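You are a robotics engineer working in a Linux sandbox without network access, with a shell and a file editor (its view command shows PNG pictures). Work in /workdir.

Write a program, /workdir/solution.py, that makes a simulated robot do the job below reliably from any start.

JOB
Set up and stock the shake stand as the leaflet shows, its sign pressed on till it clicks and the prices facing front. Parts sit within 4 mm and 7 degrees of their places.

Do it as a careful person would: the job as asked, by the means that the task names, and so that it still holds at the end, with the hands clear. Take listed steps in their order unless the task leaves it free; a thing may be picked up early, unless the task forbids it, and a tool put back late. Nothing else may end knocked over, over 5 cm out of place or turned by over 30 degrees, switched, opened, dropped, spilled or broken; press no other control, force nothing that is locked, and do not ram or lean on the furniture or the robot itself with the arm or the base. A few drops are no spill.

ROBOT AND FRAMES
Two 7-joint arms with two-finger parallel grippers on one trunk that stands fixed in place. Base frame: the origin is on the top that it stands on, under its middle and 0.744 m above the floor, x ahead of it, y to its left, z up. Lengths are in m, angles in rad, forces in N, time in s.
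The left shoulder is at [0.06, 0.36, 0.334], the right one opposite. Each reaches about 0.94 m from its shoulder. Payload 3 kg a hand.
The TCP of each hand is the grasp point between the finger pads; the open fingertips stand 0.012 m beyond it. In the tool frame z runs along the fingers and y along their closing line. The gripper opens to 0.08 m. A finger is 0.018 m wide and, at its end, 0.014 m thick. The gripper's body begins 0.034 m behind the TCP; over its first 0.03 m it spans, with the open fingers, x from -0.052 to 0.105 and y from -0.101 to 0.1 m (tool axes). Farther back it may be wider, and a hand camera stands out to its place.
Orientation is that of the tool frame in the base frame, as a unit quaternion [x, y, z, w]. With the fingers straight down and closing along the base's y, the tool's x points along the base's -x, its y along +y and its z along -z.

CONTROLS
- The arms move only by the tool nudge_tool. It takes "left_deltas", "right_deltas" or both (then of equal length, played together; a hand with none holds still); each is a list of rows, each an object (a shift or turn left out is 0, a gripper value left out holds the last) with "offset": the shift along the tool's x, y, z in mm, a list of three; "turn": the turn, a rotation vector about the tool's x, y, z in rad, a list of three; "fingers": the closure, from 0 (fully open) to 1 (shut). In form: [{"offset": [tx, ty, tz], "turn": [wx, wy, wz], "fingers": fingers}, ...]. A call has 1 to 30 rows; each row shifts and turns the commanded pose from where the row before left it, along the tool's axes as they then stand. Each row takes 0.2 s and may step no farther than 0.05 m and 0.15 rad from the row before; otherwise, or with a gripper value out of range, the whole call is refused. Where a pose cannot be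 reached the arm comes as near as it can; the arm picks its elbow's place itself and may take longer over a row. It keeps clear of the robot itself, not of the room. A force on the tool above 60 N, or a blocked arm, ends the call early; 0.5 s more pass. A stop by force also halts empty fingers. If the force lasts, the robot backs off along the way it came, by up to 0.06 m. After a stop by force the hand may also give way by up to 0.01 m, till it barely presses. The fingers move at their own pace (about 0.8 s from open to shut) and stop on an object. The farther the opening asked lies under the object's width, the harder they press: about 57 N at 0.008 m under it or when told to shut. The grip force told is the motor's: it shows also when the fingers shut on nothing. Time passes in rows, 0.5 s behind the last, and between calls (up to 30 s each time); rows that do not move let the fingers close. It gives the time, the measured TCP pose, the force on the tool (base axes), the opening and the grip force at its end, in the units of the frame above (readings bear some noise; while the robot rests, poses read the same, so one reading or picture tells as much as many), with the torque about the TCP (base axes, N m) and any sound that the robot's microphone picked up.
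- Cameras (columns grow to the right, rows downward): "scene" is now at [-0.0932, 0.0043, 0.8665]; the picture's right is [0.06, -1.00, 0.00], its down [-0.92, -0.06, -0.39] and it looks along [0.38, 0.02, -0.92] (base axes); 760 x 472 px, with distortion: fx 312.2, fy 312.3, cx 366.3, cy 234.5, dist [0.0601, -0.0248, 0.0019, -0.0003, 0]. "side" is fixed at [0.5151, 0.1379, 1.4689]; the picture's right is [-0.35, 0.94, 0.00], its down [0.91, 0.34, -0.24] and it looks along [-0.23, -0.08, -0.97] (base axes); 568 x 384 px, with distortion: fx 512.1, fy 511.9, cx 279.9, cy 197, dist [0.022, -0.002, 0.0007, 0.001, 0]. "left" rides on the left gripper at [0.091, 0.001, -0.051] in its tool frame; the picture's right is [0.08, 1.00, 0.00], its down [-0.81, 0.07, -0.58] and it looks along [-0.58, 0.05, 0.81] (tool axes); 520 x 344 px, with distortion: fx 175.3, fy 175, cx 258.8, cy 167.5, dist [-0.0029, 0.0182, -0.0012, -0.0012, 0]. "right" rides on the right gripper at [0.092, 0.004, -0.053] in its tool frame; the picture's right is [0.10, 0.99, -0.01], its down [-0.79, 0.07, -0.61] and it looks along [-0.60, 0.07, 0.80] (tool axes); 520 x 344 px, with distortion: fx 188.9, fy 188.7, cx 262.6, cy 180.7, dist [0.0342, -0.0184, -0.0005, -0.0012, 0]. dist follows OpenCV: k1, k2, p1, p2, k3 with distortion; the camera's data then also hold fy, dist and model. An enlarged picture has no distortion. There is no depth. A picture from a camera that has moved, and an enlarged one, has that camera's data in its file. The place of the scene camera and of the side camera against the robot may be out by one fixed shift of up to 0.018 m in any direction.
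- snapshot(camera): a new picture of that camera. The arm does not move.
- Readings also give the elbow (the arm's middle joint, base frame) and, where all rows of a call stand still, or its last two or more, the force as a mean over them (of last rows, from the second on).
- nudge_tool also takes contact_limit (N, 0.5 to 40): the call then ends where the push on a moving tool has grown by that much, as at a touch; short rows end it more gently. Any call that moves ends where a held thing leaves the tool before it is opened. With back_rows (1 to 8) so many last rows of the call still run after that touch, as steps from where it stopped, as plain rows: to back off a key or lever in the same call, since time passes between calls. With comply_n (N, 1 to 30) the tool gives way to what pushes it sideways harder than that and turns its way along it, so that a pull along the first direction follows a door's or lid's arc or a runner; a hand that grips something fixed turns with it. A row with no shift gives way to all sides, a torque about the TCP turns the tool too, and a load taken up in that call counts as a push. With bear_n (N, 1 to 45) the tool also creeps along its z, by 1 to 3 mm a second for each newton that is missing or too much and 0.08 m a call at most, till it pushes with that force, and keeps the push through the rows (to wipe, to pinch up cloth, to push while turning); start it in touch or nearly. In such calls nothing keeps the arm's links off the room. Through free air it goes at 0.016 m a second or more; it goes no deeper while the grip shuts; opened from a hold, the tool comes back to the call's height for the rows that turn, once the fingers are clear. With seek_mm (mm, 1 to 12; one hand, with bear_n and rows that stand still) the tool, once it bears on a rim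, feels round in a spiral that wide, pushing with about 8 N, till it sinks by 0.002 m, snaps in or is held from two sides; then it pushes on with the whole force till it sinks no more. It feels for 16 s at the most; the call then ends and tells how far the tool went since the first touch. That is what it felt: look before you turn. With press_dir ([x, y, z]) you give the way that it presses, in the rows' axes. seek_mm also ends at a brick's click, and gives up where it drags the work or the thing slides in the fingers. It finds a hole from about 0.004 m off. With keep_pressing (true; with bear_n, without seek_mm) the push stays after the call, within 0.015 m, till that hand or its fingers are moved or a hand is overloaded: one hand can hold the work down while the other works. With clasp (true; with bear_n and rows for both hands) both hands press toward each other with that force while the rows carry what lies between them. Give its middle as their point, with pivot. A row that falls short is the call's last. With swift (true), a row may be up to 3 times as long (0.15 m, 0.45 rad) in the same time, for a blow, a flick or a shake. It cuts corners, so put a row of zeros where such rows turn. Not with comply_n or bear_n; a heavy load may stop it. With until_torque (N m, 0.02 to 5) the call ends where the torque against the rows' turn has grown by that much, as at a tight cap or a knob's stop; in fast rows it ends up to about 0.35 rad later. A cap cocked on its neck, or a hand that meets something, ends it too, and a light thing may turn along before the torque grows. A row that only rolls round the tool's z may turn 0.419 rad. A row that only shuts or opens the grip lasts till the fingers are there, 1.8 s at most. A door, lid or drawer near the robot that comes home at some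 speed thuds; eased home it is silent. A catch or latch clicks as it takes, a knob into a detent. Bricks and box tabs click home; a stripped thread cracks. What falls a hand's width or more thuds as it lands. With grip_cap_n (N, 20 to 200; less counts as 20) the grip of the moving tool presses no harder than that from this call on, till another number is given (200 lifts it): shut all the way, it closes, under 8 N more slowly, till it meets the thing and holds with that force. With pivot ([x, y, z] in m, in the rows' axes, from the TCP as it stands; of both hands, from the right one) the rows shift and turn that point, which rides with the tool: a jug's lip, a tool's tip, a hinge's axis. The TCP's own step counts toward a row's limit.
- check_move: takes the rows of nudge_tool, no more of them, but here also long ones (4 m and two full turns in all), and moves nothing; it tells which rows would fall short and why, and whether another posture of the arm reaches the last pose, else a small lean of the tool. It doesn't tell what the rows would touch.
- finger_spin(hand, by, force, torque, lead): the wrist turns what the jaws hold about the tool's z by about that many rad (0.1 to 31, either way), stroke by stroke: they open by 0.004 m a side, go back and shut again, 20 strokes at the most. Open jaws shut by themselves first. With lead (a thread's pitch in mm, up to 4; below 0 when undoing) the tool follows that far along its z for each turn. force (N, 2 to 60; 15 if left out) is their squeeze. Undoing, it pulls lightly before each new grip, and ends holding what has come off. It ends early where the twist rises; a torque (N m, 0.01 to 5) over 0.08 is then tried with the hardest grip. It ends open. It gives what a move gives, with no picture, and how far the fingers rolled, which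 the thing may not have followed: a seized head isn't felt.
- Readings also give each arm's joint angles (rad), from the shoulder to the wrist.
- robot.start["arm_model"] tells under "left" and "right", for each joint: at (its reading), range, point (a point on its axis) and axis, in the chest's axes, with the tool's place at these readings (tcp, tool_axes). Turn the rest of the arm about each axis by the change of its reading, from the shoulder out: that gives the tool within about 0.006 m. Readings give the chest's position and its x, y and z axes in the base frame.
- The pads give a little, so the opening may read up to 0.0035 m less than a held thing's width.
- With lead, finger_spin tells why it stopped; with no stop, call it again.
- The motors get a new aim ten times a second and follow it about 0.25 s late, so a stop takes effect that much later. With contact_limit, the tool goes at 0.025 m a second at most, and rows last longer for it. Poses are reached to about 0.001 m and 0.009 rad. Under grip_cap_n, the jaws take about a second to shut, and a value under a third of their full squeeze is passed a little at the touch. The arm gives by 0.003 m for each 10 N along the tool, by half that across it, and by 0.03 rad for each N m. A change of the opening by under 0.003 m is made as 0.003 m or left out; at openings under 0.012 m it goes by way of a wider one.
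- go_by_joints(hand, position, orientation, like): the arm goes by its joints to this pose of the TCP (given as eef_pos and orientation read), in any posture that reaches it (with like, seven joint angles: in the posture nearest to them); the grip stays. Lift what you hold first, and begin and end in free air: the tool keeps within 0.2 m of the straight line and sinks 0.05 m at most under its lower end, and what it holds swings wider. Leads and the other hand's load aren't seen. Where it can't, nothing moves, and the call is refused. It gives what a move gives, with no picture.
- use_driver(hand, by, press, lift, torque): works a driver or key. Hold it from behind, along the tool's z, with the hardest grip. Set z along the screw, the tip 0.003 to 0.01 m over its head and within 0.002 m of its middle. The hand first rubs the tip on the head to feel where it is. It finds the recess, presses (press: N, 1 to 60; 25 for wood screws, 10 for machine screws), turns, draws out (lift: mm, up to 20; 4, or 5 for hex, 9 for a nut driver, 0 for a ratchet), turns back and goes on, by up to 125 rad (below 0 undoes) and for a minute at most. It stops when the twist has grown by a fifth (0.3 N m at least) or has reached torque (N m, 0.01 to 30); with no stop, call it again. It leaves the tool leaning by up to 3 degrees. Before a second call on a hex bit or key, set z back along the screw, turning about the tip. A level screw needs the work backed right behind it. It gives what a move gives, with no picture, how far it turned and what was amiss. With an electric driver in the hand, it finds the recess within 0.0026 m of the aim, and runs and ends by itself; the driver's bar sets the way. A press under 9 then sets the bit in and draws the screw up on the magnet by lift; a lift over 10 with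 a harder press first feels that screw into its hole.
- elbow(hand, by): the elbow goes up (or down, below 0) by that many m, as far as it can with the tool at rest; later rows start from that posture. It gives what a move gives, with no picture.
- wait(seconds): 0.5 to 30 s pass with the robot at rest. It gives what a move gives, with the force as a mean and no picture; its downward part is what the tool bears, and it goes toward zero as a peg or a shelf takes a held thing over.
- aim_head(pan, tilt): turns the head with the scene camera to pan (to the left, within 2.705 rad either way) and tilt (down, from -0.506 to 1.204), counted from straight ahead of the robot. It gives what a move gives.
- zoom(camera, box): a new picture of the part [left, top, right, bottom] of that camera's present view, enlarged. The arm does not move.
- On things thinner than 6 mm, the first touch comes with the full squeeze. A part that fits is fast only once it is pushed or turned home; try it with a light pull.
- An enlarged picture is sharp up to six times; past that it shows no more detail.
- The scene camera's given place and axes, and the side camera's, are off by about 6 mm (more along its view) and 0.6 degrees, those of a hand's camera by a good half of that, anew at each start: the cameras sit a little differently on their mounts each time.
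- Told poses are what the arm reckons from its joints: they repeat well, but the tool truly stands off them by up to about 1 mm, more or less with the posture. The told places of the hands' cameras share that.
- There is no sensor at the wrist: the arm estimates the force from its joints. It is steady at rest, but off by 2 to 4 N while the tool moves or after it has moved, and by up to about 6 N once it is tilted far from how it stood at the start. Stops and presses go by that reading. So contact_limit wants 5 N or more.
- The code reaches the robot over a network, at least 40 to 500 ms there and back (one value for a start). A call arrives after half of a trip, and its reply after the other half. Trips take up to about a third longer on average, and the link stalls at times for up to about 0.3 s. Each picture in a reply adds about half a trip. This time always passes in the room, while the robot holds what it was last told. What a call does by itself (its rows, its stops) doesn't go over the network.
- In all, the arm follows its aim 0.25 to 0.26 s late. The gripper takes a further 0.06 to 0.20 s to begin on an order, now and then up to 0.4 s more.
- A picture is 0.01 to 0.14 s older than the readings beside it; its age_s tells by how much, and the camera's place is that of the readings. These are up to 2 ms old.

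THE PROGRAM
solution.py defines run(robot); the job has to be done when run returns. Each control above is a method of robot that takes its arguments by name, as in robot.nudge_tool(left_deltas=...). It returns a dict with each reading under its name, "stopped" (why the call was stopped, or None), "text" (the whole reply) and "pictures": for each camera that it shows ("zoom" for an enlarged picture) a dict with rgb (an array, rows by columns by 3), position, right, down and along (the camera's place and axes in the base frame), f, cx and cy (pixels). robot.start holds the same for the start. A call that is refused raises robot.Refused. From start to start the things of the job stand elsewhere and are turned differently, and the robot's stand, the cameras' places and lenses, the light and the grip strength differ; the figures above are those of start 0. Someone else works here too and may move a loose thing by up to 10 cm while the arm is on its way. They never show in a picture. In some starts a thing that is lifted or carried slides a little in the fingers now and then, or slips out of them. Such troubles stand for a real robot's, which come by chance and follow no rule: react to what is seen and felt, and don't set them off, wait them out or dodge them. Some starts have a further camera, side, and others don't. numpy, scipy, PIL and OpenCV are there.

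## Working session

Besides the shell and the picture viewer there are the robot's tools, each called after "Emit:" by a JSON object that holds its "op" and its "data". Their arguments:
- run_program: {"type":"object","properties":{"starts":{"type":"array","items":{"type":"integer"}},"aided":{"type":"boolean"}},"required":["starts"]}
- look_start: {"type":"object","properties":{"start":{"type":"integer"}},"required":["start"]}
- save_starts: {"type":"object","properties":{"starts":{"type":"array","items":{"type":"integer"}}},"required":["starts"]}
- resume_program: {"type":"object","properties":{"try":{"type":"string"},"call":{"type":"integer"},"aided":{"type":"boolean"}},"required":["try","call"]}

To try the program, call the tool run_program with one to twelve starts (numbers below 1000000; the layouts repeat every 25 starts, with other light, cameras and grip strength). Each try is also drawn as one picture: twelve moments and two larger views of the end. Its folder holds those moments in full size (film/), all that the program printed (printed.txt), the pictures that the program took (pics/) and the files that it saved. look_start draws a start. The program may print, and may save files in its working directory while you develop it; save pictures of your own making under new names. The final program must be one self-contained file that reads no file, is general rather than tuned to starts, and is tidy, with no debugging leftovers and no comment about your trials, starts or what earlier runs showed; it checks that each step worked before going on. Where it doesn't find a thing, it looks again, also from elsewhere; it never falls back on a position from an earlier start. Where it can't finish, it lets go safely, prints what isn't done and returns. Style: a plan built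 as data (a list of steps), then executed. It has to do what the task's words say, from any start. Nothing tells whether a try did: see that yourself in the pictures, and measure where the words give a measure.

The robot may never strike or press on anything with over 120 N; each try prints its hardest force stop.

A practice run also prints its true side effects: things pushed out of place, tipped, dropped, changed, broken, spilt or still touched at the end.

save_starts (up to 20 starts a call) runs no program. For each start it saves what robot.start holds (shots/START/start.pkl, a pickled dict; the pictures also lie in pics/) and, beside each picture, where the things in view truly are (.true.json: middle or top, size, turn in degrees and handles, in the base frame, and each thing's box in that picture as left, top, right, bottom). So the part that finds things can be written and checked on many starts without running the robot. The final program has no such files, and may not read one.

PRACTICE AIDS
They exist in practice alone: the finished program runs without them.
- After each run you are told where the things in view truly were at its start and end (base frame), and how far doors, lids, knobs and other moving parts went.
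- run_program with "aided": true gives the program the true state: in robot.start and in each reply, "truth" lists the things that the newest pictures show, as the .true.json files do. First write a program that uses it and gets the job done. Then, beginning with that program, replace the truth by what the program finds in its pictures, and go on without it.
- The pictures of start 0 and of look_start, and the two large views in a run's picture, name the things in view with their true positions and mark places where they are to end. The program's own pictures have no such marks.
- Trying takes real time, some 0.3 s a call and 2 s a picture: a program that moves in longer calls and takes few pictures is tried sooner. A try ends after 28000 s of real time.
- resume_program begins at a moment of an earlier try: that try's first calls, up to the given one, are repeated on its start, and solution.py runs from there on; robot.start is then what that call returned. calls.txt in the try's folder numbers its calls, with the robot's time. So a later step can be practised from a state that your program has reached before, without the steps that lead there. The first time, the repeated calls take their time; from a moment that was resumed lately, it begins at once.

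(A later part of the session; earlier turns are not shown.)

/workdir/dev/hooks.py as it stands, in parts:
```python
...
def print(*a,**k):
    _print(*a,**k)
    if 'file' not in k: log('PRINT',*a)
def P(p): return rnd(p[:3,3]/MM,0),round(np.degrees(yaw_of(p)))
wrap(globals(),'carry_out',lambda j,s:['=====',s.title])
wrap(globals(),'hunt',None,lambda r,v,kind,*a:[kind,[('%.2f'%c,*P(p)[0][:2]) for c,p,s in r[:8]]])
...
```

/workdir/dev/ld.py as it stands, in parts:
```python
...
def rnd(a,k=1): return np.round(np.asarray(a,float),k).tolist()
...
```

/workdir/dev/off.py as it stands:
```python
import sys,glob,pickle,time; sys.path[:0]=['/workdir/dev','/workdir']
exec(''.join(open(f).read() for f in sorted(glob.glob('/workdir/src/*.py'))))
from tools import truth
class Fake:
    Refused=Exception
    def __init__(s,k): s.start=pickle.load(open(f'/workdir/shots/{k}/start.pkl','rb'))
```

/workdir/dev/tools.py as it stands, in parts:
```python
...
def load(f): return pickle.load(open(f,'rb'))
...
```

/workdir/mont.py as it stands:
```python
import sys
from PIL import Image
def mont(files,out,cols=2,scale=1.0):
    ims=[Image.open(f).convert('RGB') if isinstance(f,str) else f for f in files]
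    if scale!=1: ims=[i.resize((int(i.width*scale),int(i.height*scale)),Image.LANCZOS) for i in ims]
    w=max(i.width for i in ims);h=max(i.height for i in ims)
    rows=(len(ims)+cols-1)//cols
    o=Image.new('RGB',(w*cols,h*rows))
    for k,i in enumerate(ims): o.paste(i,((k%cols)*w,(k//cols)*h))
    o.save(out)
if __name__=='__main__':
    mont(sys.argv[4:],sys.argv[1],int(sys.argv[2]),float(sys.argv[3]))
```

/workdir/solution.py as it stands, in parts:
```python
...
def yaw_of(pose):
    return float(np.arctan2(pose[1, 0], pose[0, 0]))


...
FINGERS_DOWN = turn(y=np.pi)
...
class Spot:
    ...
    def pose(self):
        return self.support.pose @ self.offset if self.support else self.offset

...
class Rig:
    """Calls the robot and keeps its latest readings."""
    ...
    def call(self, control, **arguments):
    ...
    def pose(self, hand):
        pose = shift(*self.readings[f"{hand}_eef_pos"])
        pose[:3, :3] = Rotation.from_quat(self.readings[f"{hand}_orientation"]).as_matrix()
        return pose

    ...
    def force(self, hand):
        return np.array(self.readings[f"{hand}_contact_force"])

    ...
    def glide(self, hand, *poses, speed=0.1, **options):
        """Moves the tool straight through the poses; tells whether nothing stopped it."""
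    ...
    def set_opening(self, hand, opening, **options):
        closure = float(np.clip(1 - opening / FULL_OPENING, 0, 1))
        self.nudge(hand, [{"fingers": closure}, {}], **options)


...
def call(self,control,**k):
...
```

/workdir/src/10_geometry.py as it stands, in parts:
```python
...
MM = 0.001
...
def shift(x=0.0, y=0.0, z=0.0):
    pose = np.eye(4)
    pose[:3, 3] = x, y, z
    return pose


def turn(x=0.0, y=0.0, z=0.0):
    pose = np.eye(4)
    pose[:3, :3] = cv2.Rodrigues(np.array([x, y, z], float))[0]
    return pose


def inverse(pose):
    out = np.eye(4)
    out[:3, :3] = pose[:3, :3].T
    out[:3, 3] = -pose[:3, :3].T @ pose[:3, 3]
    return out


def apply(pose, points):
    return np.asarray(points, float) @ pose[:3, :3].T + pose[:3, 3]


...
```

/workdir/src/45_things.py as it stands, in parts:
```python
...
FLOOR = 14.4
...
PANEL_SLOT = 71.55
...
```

View /workdir/v/a.png

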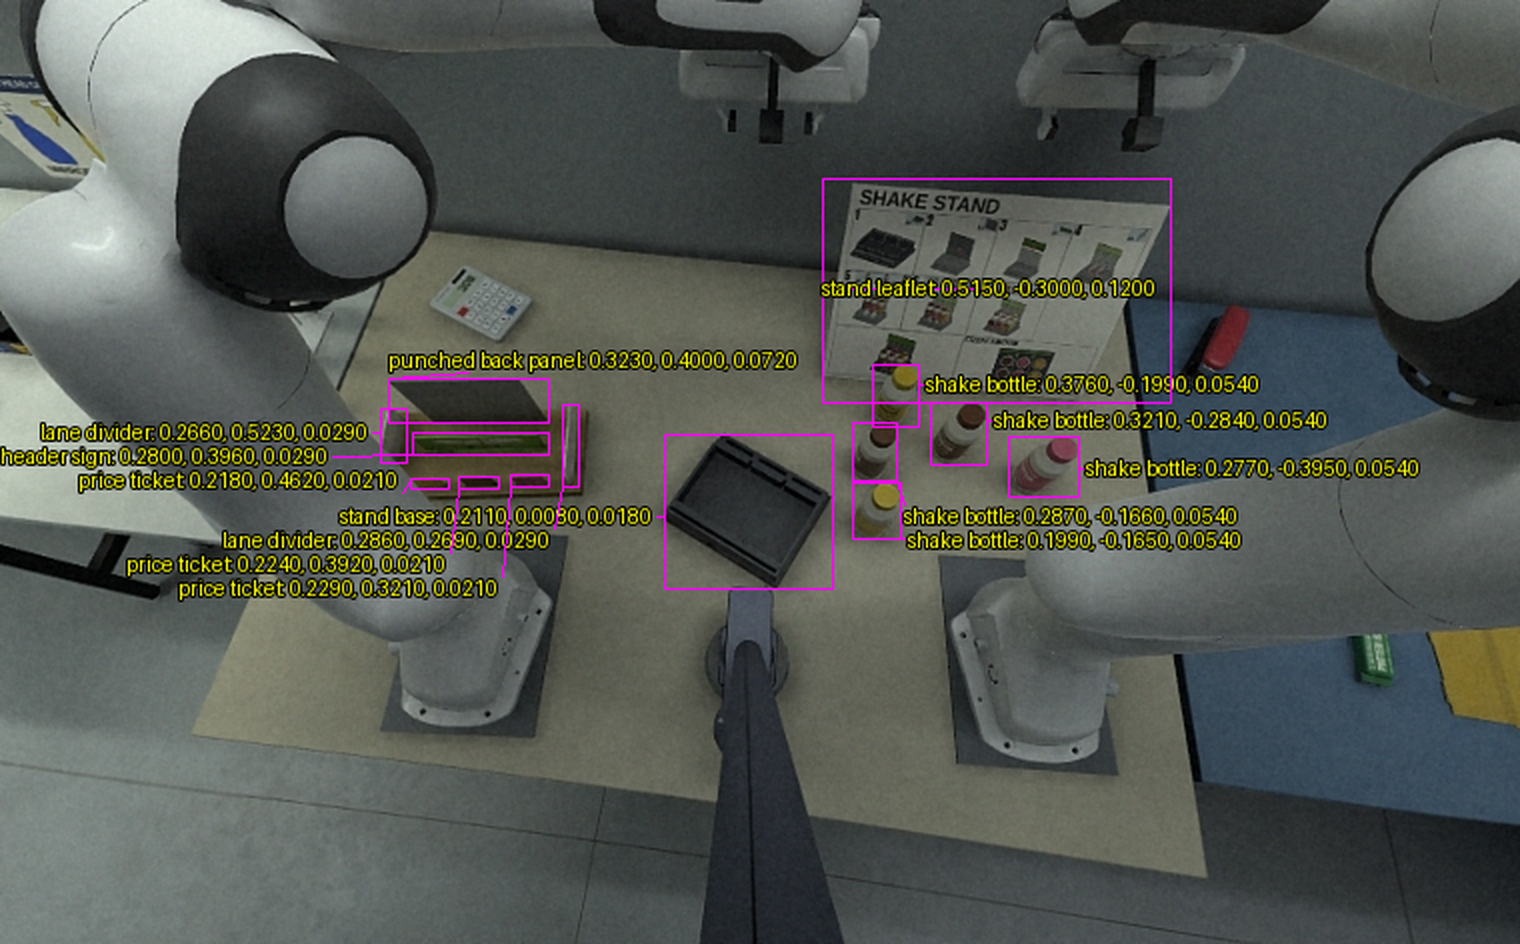

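```bash
cd /workdir && cut -c1-200 runs/022_start105/log.txt | awk '/read the price tickets/{exit} 1' | grep "measure\|=====" | sed 's/carry_out //; s/  measure //' | sed -n '2,200p'
```

```text
[93|210|178] rack [21, 22] True 0.75/0.79 moved [-3.9, 2.1, 0.0] [0.0, 0.0, -0.7] TRUE [-0.0, -0.3, -0.3] yaw -0.2 tilt 0
[93|210|182] rack [21, 22] True 0.87/0.83 moved [-0.0, -0.0, 0.0] [0.0, 0.0, 0.0] TRUE [-0.0, -0.3, -0.3] yaw -0.2 tilt 0
[93|210|182] panel [21, 22] True 0.92/0.84 moved [0.1, -0.0, 0.3] [3.4, 0.0, 0.0] TRUE [0.1, -0.1, 0.0] yaw -0.3 tilt 3
[93|210|183] sign [21, 22] True 0.94/0.85 moved [0.3, -3.0, -0.1] [-3.3, -0.0, 0.0] TRUE [-0.8, 1.4, -0.1] yaw -0.3 tilt 0
[93|210|183] divider [21, 22] True 0.97/0.96 moved [-0.2, 0.8, -0.1] [0.6, -0.0, 0.1] TRUE [0.0, -0.5, -0.2] yaw -0.3 tilt 0
[93|210|183] divider [21, 22] True 0.94/0.92 moved [0.0, -0.0, -0.1] [0.1, -0.0, 0.1] TRUE [-0.5, 0.1, -0.2] yaw -0.3 tilt 0
[93|210|183] ticket [21, 22] True 0.95/0.93 moved [0.2, 0.3, -0.2] [1.0, 0.0, -0.2] TRUE [0.0, -0.7, 0.3] yaw -0.1 tilt 0
[93|210|183] ticket [21, 22] True 0.90/0.89 moved [0.1, -0.1, -0.1] [-0.2, -0.0, -0.4] TRUE [0.2, -0.7, 0.1] yaw 0.2 tilt 0
[93|210|183] ticket [21, 22] True 0.95/0.94 moved [0.1, -0.9, -0.2] [-0.8, -0.0, -0.0] TRUE [0.1, -0.1, 0.3] yaw -0.2 tilt 0
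[93|210|193] ===== stand the back panel in the base
[100|233|206] panel [23] True 0.94/0.94 moved [-0.5, -0.2, 0.3] [-0.1, -0.0, -0.0] TRUE [0.7, -0.0, -0.3] yaw -0.3 tilt 3
[110|249|223] panel [24] True 0.99/0.97 moved [-0.4, -0.3, -0.0] [-0.1, 0.1, 0.0] TRUE [0.8, -0.1, -0.5] yaw 0.4 tilt 0
[111|249|224] base [25] True 0.94/0.91 moved [-0.1, -0.3, 0.0] [0.0, 0.0, 0.0] TRUE [-0.1, 1.5, -0.2] yaw 0.4 tilt 0
[116|259|234] panel [26] True 0.96/0.96 moved [0.6, 0.1, 0.6] [-1.7, -0.0, -0.1] TRUE [0.4, 0.5, -1.1] yaw 0.4 tilt 2
[116|259|234] ===== see how the panel stands
[124|277|246] base [27, 28] True 0.98/0.97 moved [-0.1, 0.4, 0.0] [0.0, 0.0, -0.0] TRUE [-0.0, 1.1, -0.2] yaw 0.4 tilt 0
[124|277|246] panel [27, 28] True 0.99/0.98 moved [-0.2, -0.3, -0.4] [-0.0, 0.0, 0.0] TRUE [0.7, 0.4, -0.7] yaw 0.5 tilt 2
[124|277|246] ===== press the sign on till it clicks
[131|291|255] sign [29] True 0.80/0.80 moved [-1.0, -0.1, 0.5] [-0.4, 0.0, 0.0] TRUE [0.2, 1.3, -0.6] yaw -0.3 tilt 0
[140|308|270] sign [30] True 0.99/0.95 moved [0.4, 0.1, -0.4] [-0.1, 0.0, -0.1] TRUE [0.4, -1.0, 0.7] yaw -0.3 tilt 2
[141|308|271] base [31] True 0.97/0.96 moved [0.2, -0.4, 0.0] [0.0, 0.0, 0.0] TRUE [-0.2, 1.5, -0.2] yaw 0.4 tilt 0
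[147|323|285] sign [32] True 0.77/0.69 moved [-1.7, -1.1, -0.2] [0.1, -0.0, 0.2] TRUE [0.4, -3.2, 1.4] yaw 0.2 tilt 0
[147|323|285] ===== put in the left divider
[152|332|292] divider [33] True 0.98/0.91 moved [0.2, -0.0, 0.1] [0.0, -0.0, -0.2] TRUE [-3.8, 0.2, -0.3] yaw -0.1 tilt 0
[162|349|311] divider [34] True 1.00/1.00 moved [4.2, 0.5, 0.5] [0.0, 0.1, 0.0] TRUE [0.2, 0.1, -0.3] yaw 0.3 tilt 0
[162|349|311] measure_hold HOLD
[166|356|321] divider [36] True 0.95/0.87 moved [-0.7, -0.3, -0.3] [-0.0, 0.1, 0.1] TRUE [0.9, 0.4, 0.1] yaw 0.3 tilt 0
[166|356|321] divider [35, 36] True 0.98/0.92 moved [0.3, 0.4, 0.2] [0.0, 0.0, 0.1] TRUE [0.6, -0.0, -0.2] yaw 0.3 tilt 0
[170|362|330] base [37] True 0.91/0.90 moved [-0.1, 0.3, 0.0] [0.0, 0.0, -0.0] TRUE [-0.1, 1.2, -0.2] yaw 0.4 tilt 0
[175|374|343] divider [38] True 1.00/1.00 moved [-0.4, 0.0, 0.1] [0.3, 0.0, -0.3] TRUE [0.7, -0.1, -0.1] yaw -0.3 tilt 0
[175|374|343] ===== put in the right divider
[182|384|349] divider [39] True 0.93/0.94 moved [-0.1, -1.0, 0.0] [-0.4, 0.0, -0.3] TRUE [-3.0, 0.5, -0.3] yaw -0.0 tilt 0
[193|401|368] divider [40] True 0.97/0.95 moved [3.5, 0.3, 0.3] [0.0, 0.2, 0.0] TRUE [-0.0, 0.3, -0.5] yaw 0.2 tilt 0
[193|401|368] measure_hold HOLD
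[215|452|444] divider [42] True 0.91/0.94 moved [-0.1, -0.0, -0.3] [0.0, -0.0, -0.0] TRUE [-0.3, -0.1, -0.4] yaw -0.2 tilt 0
[216|452|444] rack [43] True 0.97/0.95 moved [0.3, -3.2, 0.0] [0.0, 0.0, 0.0] TRUE [-0.4, -0.3, -0.3] yaw -0.3 tilt 0
[223|464|456] divider [44] True 0.96/0.98 moved [0.3, 0.3, -0.0] [0.1, -0.0, -0.3] TRUE [-0.5, -0.4, -0.2] yaw 0.2 tilt 0
[233|481|473] divider [45] True 0.99/0.99 moved [1.0, 0.7, 0.1] [-0.0, 0.1, 0.1] TRUE [-0.8, 0.3, 0.8] yaw 0.4 tilt 0
[234|481|474] base [46] True 0.87/0.77 moved [0.1, -0.1, 0.0] [0.0, 0.0, -0.0] TRUE [-0.2, 1.2, -0.2] yaw 0.4 tilt 0
[239|493|487] divider [47] True 0.98/0.86 moved [-0.4, 0.3, 0.3] [-0.0, -0.0, 0.1] TRUE [0.0, 0.2, -0.4] yaw 0.4 tilt 1
[239|493|487] ===== put in the back left bottle
[245|513|504] bottle [48] True 0.98/0.97 moved [0.2, 1.4, 0.6] [0.0, 0.0, 0.0] TRUE [0.0, -0.1, 0.0] yaw -13.0 tilt 0
[255|529|519] bottle [49] True 1.00/1.00 moved [-2.3, -0.3, 0.5] [-0.0, -0.2, -0.0] TRUE [1.5, 0.1, 0.1] yaw -39.5 tilt 0
[256|529|520] base [50] True 0.92/0.85 moved [0.0, -0.2, 0.0] [0.0, 0.0, 0.1] TRUE [-0.2, 1.4, -0.2] yaw 0.4 tilt 0
[261|540|531] bottle [51] True 1.00/1.00 moved [-0.4, -0.4, 1.1] [0.0, 0.0, 0.0] TRUE [1.3, 2.2, -1.6] yaw 20.4 tilt 0
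[261|540|531] ===== put in the back middle bottle
[265|549|539] bottle [52] True 1.00/1.00 moved [1.9, 0.3, 0.6] [0.0, 0.0, 0.0] TRUE [-2.5, -0.4, -0.8] yaw 24.0 tilt 0
[275|566|556] bottle [53] True 0.97/0.96 moved [1.3, -0.3, -0.9] [0.1, 0.3, 0.0] TRUE [1.5, 0.2, 0.2] yaw 25.3 tilt 0
[276|566|557] base [54] True 1.00/1.00 moved [0.2, 0.3, 0.0] [0.0, 0.0, -0.0] TRUE [-0.5, 1.1, -0.2] yaw 0.4 tilt 0
[281|580|571] bottle [55] True 1.00/1.00 moved [-0.4, -0.5, 1.7] [0.0, 0.0, 0.0] TRUE [-1.3, 2.7, -2.3] yaw -34.6 tilt 0
[281|580|571] ===== put in the back right bottle
[285|591|583] bottle [56] True 0.96/0.94 moved [0.6, 1.3, 0.7] [0.0, 0.0, 0.0] TRUE [-0.4, 0.3, -0.4] yaw 5.0 tilt 0
[295|609|597] bottle [57] True 1.00/1.00 moved [-0.8, -0.1, 0.3] [0.1, 0.2, 0.0] TRUE [1.2, 0.5, -0.6] yaw 35.5 tilt 0
[296|609|598] base [58] True 0.90/0.85 moved [-0.0, -0.1, 0.0] [0.0, 0.0, 0.0] TRUE [-0.5, 1.1, -0.2] yaw 0.4 tilt 0
[301|622|608] bottle [59] True 1.00/1.00 moved [-0.8, -0.9, 1.7] [0.0, 0.0, 0.0] TRUE [-0.4, 2.1, -2.3] yaw -24.6 tilt 0
[301|622|608] ===== put in the front left bottle
[309|648|630] bottle [60] True 0.92/0.91 moved [0.0, 0.9, 0.4] [0.0, 0.0, 0.0] TRUE [0.1, -0.2, 0.0] yaw 3.0 tilt 0
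[320|665|647] bottle [61] True 1.00/1.00 moved [2.0, 0.2, 0.4] [-0.1, 0.4, -0.0] TRUE [-1.4, -0.6, -0.3] yaw 1.3 tilt 0
[321|665|648] base [62] True 0.79/0.75 moved [-0.5, -0.0, 0.0] [0.0, 0.0, -0.0] TRUE [0.0, 1.1, -0.2] yaw 0.4 tilt 0
[326|676|659] bottle [63] True 0.96/0.95 moved [-0.4, -3.6, 1.2] [0.0, 0.0, 0.0] TRUE [-0.3, 3.6, -1.8] yaw 1.4 tilt 0
[335|695|672] bottle [64, 65] True 0.99/0.99 moved [-0.1, 2.7, -1.0] [0.0, 0.0, 0.0] TRUE [-0.2, 0.9, -0.8] yaw 1.4 tilt 0
[335|695|672] ===== put in the front middle bottle
[338|710|686] bottle [66] True 1.00/1.00 moved [1.3, 0.5, 0.6] [0.0, 0.0, 0.0] TRUE [-1.3, -0.4, -0.7] yaw 5.0 tilt 0
[348|727|703] bottle [67] True 0.97/0.94 moved [3.2, -0.1, -0.1] [-0.0, 0.5, 0.0] TRUE [-0.9, 0.1, -0.4] yaw 4.4 tilt 0
[348|727|703] measure_hold HOLD
[355|738|717] bottle [69] True 1.00/1.00 moved [-0.4, 0.3, 0.0] [-0.0, -0.7, -0.0] TRUE [0.1, -0.4, -0.4] yaw 4.4 tilt 0
[355|738|717] bottle [68, 69] True 0.88/0.81 moved [-0.0, -0.1, -0.1] [-0.0, -0.0, -0.0] TRUE [0.1, -0.3, -0.3] yaw 4.4 tilt 0
[361|750|731] base [70] True 0.97/0.96 moved [0.5, 0.1, 0.0] [0.0, 0.0, -0.0] TRUE [-0.4, 1.1, -0.2] yaw 0.4 tilt 0
[366|764|745] bottle [71] True 1.00/1.00 moved [0.4, -2.6, 1.6] [0.0, 0.0, 0.0] TRUE [-1.0, 2.5, -2.2] yaw 35.4 tilt 0
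[373|775|755] bottle [72, 73] True 0.99/0.99 moved [-1.2, 1.2, -0.8] [0.0, 0.0, 0.0] TRUE [0.3, 1.3, -1.3] yaw 35.4 tilt 0
[373|775|755] ===== put in the front right bottle
[376|780|759] bottle [74] True 0.98/0.97 moved [0.8, 0.2, 1.1] [0.0, 0.0, 0.0] TRUE [-1.1, 1.1, -1.0] yaw 19.0 tilt 0
[386|797|775] bottle [75] True 0.98/0.96 moved [0.6, 0.2, -0.7] [0.1, 0.2, -0.0] TRUE [-0.3, 0.1, -0.1] yaw -40.6 tilt 0
[387|797|776] base [76] True 0.89/0.86 moved [-0.4, -0.2, 0.0] [0.0, 0.0, 0.0] TRUE [-0.0, 1.3, -0.2] yaw 0.4 tilt 0
[392|810|786] bottle [77] True 1.00/1.00 moved [0.1, -1.4, 2.1] [0.0, 0.0, 0.0] TRUE [0.6, 2.3, -2.6] yaw 19.4 tilt 0
```

```bash
cd /workdir && cat > dev/t18.py <<'E'
exec(open('/workdir/dev/ld.py').read())
for run in sorted(glob.glob('runs/019_*'))+['runs/022_start105','runs/022_start1']:
    out=[];B=None
    for f in sorted(glob.glob(run+'/p*.pkl')):
        d=pickle.load(open(f,'rb'));T={t['name']:t for t in d['truth'] if 'size' in t}
        if 'stand base' in T: b=T['stand base'];s=b['size'][0]/.2;B=shift(*b['centre'])@turn(z=np.radians(b['yaw']))@shift(0,-.001,-.024*s)
        if B is not None and 'header sign' in T:
            g=T['header sign'];p=apply(inverse(B),g['centre'])/MM-np.array([0,PANEL_SLOT,FLOOR+138+29])*s
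            if np.abs(p).max()<8:
                e=(rnd(p,0)[1],g['tilt'])
                if not out or out[-1][1]!=e: out.append((f[-7:-4],e))
    print(run,out)
E
python dev/t18.py
```

```text
runs/019_start0 []
runs/019_start10 []
runs/019_start11 []
runs/019_start2 []
runs/019_start27 []
runs/019_start28 []
runs/019_start30 []
runs/019_start31 []
runs/019_start4 []
runs/019_start7 []
runs/019_start8 []
runs/019_start9 []
runs/022_start105 [('032', (-1.0, 0)), ('051', (4.0, 2)), ('139', (5.0, 2)), ('143', (4.0, 2))]
runs/022_start1 [('040', (-4.0, 2))]
```

```bash
cd /workdir && head -c 1500 dev/e8.py; echo; grep -n "open(" dev/e[1-9].py dev/a[12].py | head; sed -n 140,150p runs/022_start105/calls.txt | cut -c1-200; du -sh runs; df -h /workdir | tail -1
```

```text
def run(robot):
    try: run2(robot)
    except Exception: log(traceback.format_exc())
def run2(robot):
    rig=Rig(robot);sc=Scene(rig);aided_survey(sc,robot,0)
    T=robot.start['truth']+DEV['truth'];b=[t for t in T if t['name']=='stand base'][0];s=sc.scale=b['size'][0]/0.2;sc.table=b['foot_top_z'][0]
    for t in sc.things: t.pose[2,3]=sc.table
    rack=sc.the('rack')
    sc.things+=[Thing(k,sc.on(rack,x,y,6)@turn(z=np.radians(a))@turn(x=0.05*(k=='panel'))) for k,x,y,a in [('panel',0,55,0),('sign',0,4.5,0),('divider',-135,0,90),('divider',135,0,90)]+[('ticket',x,-55,180) for x in(-75,0,75)]]
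    def tr(part): DEV['truth']=rig.readings.get('truth') or [];sc.solids();return true_error(part,s)
    for part in [t for k in('panel','sign','divider','bottle','ticket') for t in sc.every(k)]:
        S=sc.room+sc.solids([part]);best=(np.inf,)
        for g in grips_of(part.kind,s)[:3]:
            if best[0]<2: break
            for h in HANDS:
                a=best_approach(Space(rig,h,S,g.opening,other_joints=PARKED),Space(rig,h,S,g.width,part.solids(s,inverse(g.pose)),PARKED),part.pose,part.shape.symmetries()[::3 if part.kind=='bottle' else 1],g,near=rig.joints(h))
                if g.cost+a.cost<best[0]: best=(g.cost+a.cost,h,g,a)
        if best[0]>99: continue
        _,h,g,a=best
        sc.park(other_hand(h));rig.set_opening(h,g.opening);sc.travel(h,a.joints);P=part.pose=part.pose@a.turn
        sc.picture(h);log(part.kind,'before',true_error(part,s));T=P@g.pose
        r
dev/e4.py:8:    rig=Rig(robot); b=B(robot); log=open('log.txt','w')
dev/a1.py:6:    rig=Rig(robot);logf=open('log.txt','w')
dev/a1.py:17:        pickle.dump(d,open('p%02d_%s.pkl'%(n[0],name),'wb'))
140 308.3 s zoom
141 308.8 s zoom
142 313.7 s nudge_tool
143 315.6 s nudge_tool
144 318.0 s nudge_tool
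145 319.8 s nudge_tool
146 322.8 s nudge_tool
147 323.0 s zoom
148 325.9 s nudge_tool
149 329.7 s go_by_joints
150 330.9 s go_by_joints
1001M	runs
/dev/vda        252G  2.6G   79G   4% /
```

```bash
cd /workdir && cat > dev/e10.py <<'E'
import pickle
def run(robot):
    d=pickle.load(open('/workdir/runs/022_start105/p032.pkl','rb'));B=[t for t in d['things'] if t['kind']=='base'][0]['pose'];s=d['scale']
    print('arm_model' in robot.start)
    robot.start.setdefault('arm_model',pickle.load(open('/workdir/shots/5/start.pkl','rb'))['arm_model'])
    rig=Rig(robot);h='left'
    N=B@shift(0,PANEL_SLOT*s*MM,(FLOOR+138+29)*s*MM);M=B@shift(0,PANEL_SLOT*s*MM,(FLOOR+75)*s*MM)
    def see(tag):
        r=robot.snapshot(camera='scene');T={t['name']:t for t in r['truth'] if 'size' in t}
        if 'header sign' not in T: r=robot.snapshot(camera=h);T={t['name']:t for t in r['truth'] if 'size' in t}
        g,p=T['header sign'],T.get('punched back panel');t=inverse(B)@rig.pose(h)
        print(tag,'t %.0f'%r['t'],'sign y %.1f tilt %s'%(apply(inverse(N),g['centre'])[1]/MM,g['tilt']),p and 'panel y %.1f'%(apply(inverse(M),p['centre'])[1]/MM),'tool y %.1f lean %.2f'%(t[1,3]/MM-PANEL_SLOT*s,np.degrees(-t[1,2])),np.round(rig.force(h)@B[:3,:3],1),T.get('stand base',{}).get('centre'))
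    def watch():
        rig.set_opening(h,0.03);see(' open')
        for w in(1,4,15): rig.call('wait',seconds=w);see('  wait')
    see('start');T0=rig.pose(h);t=inverse(B)@T0
    U=B@shift(t[0,3],PANEL_SLOT*s*MM,t[2,3]+0.001)@turn(z=np.round(yaw_of(t@FINGERS_DOWN)/np.pi)*np.pi)@FINGERS_DOWN
    watch()
    for dy in(0,1.5,-1.5,0):
        rig.set_opening(h,0);G=B@shift(y=dy*MM)@inverse(B)@U
        rig.glide(h,shift(z=0.003)@G,G,speed=0.02);see('moved %s'%dy);watch()
E
cat src/*.py dev/e10.py > solution.py
```

```text
(no output)
```

Emit:
{"op": "resume_program", "data": {"try": "022_start105", "call": 144, "aided": true}}

```text
start 105: the program crashed; ended at 318 s after 1 calls; force stops 0; side effects: shake sign is still touched; picture: runs/023_start105/film.png
truly, at the start (base frame, m): stand base middle [0.392, -0.178, 0.02], turned 106.0 degrees; punched back panel middle [0.503, 0.143, 0.073], turned -70.0 degrees; lane divider middle [0.416, 0.244, 0.03], turned 110.0 degrees; lane divider middle [0.502, 0.01, 0.03], turned 110.0 degrees; price ticket middle [0.411, 0.109, 0.023], turned 110.0 degrees; shake bottle middle [0.248, -0.358, 0.055], turned 93.0 degrees; shake bottle middle [0.172, -0.616, 0.055], turned -103.0 degrees; price ticket middle [0.435, 0.044, 0.023], turned 110.0 degrees; shake bottle middle [0.293, -0.434, 0.055], turned -85.0 degrees; shake bottle middle [0.347, -0.507, 0.055], turned 24.0 degrees; price ticket middle [0.387, 0.174, 0.023], turned 110.0 degrees; shake bottle middle [0.378, -0.662, 0.055], turned 5.0 degrees; shake bottle middle [0.421, -0.383, 0.055], turned 109.0 degrees; header sign middle [0.463, 0.129, 0.03], turned 110.0 degrees; stand leaflet middle [0.63, -0.555, 0.14], turned -90.0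 degrees; slotted block middle [0.459, 0.127, 0.006], turned -70.0 degrees
truly, at the end (base frame, m): stand base middle [0.392, -0.178, 0.02], turned 106.0 degrees; punched back panel middle [0.328, -0.196, 0.08], turned -74.0 degrees; lane divider middle [0.413, 0.243, 0.03], turned 110.0 degrees; lane divider middle [0.499, 0.009, 0.03], turned 110.0 degrees; price ticket middle [0.409, 0.108, 0.023], turned 110.0 degrees; shake bottle middle [0.248, -0.358, 0.055], turned 93.0 degrees; shake bottle middle [0.172, -0.616, 0.055], turned -103.0 degrees; price ticket middle [0.433, 0.044, 0.023], turned 110.0 degrees; shake bottle middle [0.293, -0.434, 0.055], turned -85.0 degrees; shake bottle middle [0.347, -0.507, 0.055], turned 24.0 degrees; price ticket middle [0.385, 0.174, 0.023], turned 110.0 degrees; shake bottle middle [0.378, -0.662, 0.055], turned 5.0 degrees; shake bottle middle [0.421, -0.383, 0.055], turned 109.0 degrees; header sign middle [0.325, -0.197, 0.167], turned 106.0 degrees; slotted block middle [0.456, 0.126, 0.006], turned -70.0 degrees
truly, parts that move: yellow trigger turns from 0 (shut) to 20 (open) degrees: -0 at the start, -0 to -0 on the way, -0 at the end; stapler arm turns from 0 (shut) to 9 (open) degrees: -0 at the start, -0 to -0 on the way, -0 at the end
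True
Traceback (most recent call last):
  File "solution.py", line 2007, in run
    see('start');T0=rig.pose(h);t=inverse(B)@T0
    ~~~^^^^^^^^^
  File "solution.py", line 2003, in see
    print(tag,'t %.0f'%r['t'],'sign y %.1f tilt %s'%(apply(inverse(N),g['centre'])[1]/MM,g['tilt']),p and 'panel y %.1f'%(apply(inverse(M),p['centre'])[1]/MM),'tool y %.1f lean %.2f'%(t[1,3]/MM-PANEL_SLOT*s,np.degrees(-t[1,2])),np.round(rig.force(h)@B[:3,:3],1),T.get('stand base',{}).get('centre'))
                       ~^^^^^
KeyError: 't'
```

```bash
cd /workdir && sed -i "s/%r\['t'\]/%rig.readings['t']/" dev/e10.py && cat src/*.py dev/e10.py > solution.py
```

```text
(no output)
```

Emit:
{"op": "resume_program", "data": {"try": "022_start105", "call": 144, "aided": true}}

```text
start 105: the program ran to its end; ended at 460 s after 53 calls; force stops 0; side effects: the hand isn't clear of shake sign; picture: runs/024_start105/film.png
truly, at the start (base frame, m): stand base middle [0.392, -0.178, 0.02], turned 106.0 degrees; punched back panel middle [0.503, 0.143, 0.073], turned -70.0 degrees; lane divider middle [0.416, 0.244, 0.03], turned 110.0 degrees; lane divider middle [0.502, 0.01, 0.03], turned 110.0 degrees; price ticket middle [0.411, 0.109, 0.023], turned 110.0 degrees; shake bottle middle [0.248, -0.358, 0.055], turned 93.0 degrees; shake bottle middle [0.172, -0.616, 0.055], turned -103.0 degrees; price ticket middle [0.435, 0.044, 0.023], turned 110.0 degrees; shake bottle middle [0.293, -0.434, 0.055], turned -85.0 degrees; shake bottle middle [0.347, -0.507, 0.055], turned 24.0 degrees; price ticket middle [0.387, 0.174, 0.023], turned 110.0 degrees; shake bottle middle [0.378, -0.662, 0.055], turned 5.0 degrees; shake bottle middle [0.421, -0.383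, 0.055], turned 109.0 degrees; header sign middle [0.463, 0.129, 0.03], turned 110.0 degrees; stand leaflet middle [0.63, -0.555, 0.14], turned -90.0 degrees; slotted block middle [0.459, 0.127, 0.006], turned -70.0 degrees
truly, at the end (base frame, m): stand base middle [0.392, -0.178, 0.02], turned 106.0 degrees; punched back panel middle [0.33, -0.196, 0.08], turned -74.0 degrees; lane divider middle [0.413, 0.243, 0.03], turned 110.0 degrees; price ticket middle [0.409, 0.108, 0.023], turned 110.0 degrees; shake bottle middle [0.248, -0.358, 0.055], turned 93.0 degrees; shake bottle middle [0.172, -0.616, 0.055], turned -103.0 degrees; price ticket middle [0.433, 0.044, 0.023], turned 110.0 degrees; shake bottle middle [0.293, -0.434, 0.055], turned -85.0 degrees; shake bottle middle [0.347, -0.507, 0.055], turned 24.0 degrees; price ticket middle [0.385, 0.174, 0.023], turned 110.0 degrees; shake bottle middle [0.378, -0.662, 0.055], turned 5.0 degrees; shake bottle middle [0.421, -0.383, 0.055], turned 109.0 degrees; header sign middle [0.33, -0.196, 0.167], turned 106.0 degrees; slotted block middle [0.456, 0.126, 0.006], turned -70.0 degrees
02]
 open t 320 sign y 5.1 tilt 2 panel y 1.9 tool y 5.0 lean 1.95 [-0.7 -1.6 -0.4] [0.392, -0.178, 0.02]
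  wait t 322 sign y 5.1 tilt 2 panel y 1.9 tool y 5.0 lean 1.95 [-0.6 -1.7 -0.4] [0.392, -0.178, 0.02]
  wait t 327 sign y 5.1 tilt 2 panel y 1.9 tool y 5.0 lean 1.95 [-0.6 -1.7 -0.3] [0.392, -0.178, 0.02]
  wait t 344 sign y 5.1 tilt 2 panel y 1.9 tool y 5.0 lean 1.95 [-0.6 -1.7 -0.4] [0.392, -0.178, 0.02]
moved 0 t 347 sign y 0.0 tilt 0 panel y 0.0 tool y -0.2 lean -0.02 [ 3.7  0.1 13.6] [0.392, -0.178, 0.02]
 open t 349 sign y 0.0 tilt 0 panel y 0.0 tool y -0.1 lean -0.02 [ 0.3 -0.7  0.1] [0.392, -0.178, 0.02]
  wait t 351 sign y 0.0 tilt 0 panel y 0.0 tool y -0.1 lean -0.02 [ 0.3 -0.7  0.2] [0.392, -0.178, 0.02]
  wait t 356 sign y 0.0 tilt 0 panel y 0.0 tool y -0.1 lean -0.02 [ 0.3 -0.6  0.1] [0.392, -0.178, 0.02]
  wait t 373 sign y 0.0 tilt 0 panel y 0.0 tool y -0.1 lean -0.02 [ 0.3 -0.6  0.1] [0.392, -0.178, 0.02]
moved 1.5 t 376 sign y 1.0 tilt 0 panel y 1.0 tool y 1.1 lean 0.23 [ 4.5 -1.6 13.6] [0.392, -0.178, 0.02]
 open t 378 sign y 1.0 tilt 0 panel y 1.0 tool y 1.1 lean 0.23 [ 0.7 -1.6  0.4] [0.392, -0.178, 0.02]
  wait t 381 sign y 1.0 tilt 0 panel y 1.0 tool y 1.1 lean 0.14 [ 0.8 -1.7  0.3] [0.392, -0.178, 0.02]
  wait t 386 sign y 1.0 tilt 0 panel y 1.0 tool y 1.1 lean 0.14 [ 0.7 -1.6  0.3] [0.392, -0.178, 0.02]
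  wait t 402 sign y 1.0 tilt 0 panel y 1.0 tool y 1.1 lean 0.14 [ 0.7 -1.6  0.3] [0.392, -0.178, 0.02]
moved -1.5 t 405 sign y 0.0 tilt 0 panel y 0.0 tool y -1.0 lean 0.14 [ 3.4 -1.3 11.2] [0.392, -0.178, 0.02]
 open t 408 sign y 1.0 tilt 0 panel y 1.0 tool y -0.9 lean 0.14 [ 1.2 -2.1 -0.2] [0.392, -0.178, 0.02]
  wait t 410 sign y 1.0 tilt 0 panel y 1.0 tool y -0.9 lean 0.14 [ 1.2 -2.1 -0.2] [0.392, -0.178, 0.02]
  wait t 415 sign y 1.0 tilt 0 panel y 1.0 tool y -0.9 lean 0.14 [ 1.2 -2.1 -0.2] [0.392, -0.178, 0.02]
  wait t 431 sign y 1.0 tilt 0 panel y 1.0 tool y -0.9 lean 0.14 [ 1.2 -2.  -0.3] [0.392, -0.178, 0.02]
moved 0 t 434 sign y 0.0 tilt 0 panel y 0.0 tool y -0.1 lean 0.21 [ 4.4 -2.1 10.8] [0.392, -0.178, 0.02]
 open t 437 sign y 0.0 tilt 0 panel y 0.0 tool y -0.2 lean 0.12 [ 1.4 -1.8 -0.6] [0.392, -0.178, 0.02]
  wait t 439 sign y 0.0 tilt 0 panel y 0.0 tool y -0.2 lean 0.12 [ 1.4 -1.7 -0.7] [0.392, -0.178, 0.02]
  wait t 444 sign y 0.0 tilt 0 panel y 0.0 tool y -0.3 lean 0.12 [ 1.2 -1.7 -0.7] [0.392, -0.178, 0.02]
  wait t 460 sign y 0.0 tilt 0 panel y 0.0 tool y -0.3 lean 0.12 [ 1.2 -1.7 -0.7] [0.392, -0.178, 0.02]
```

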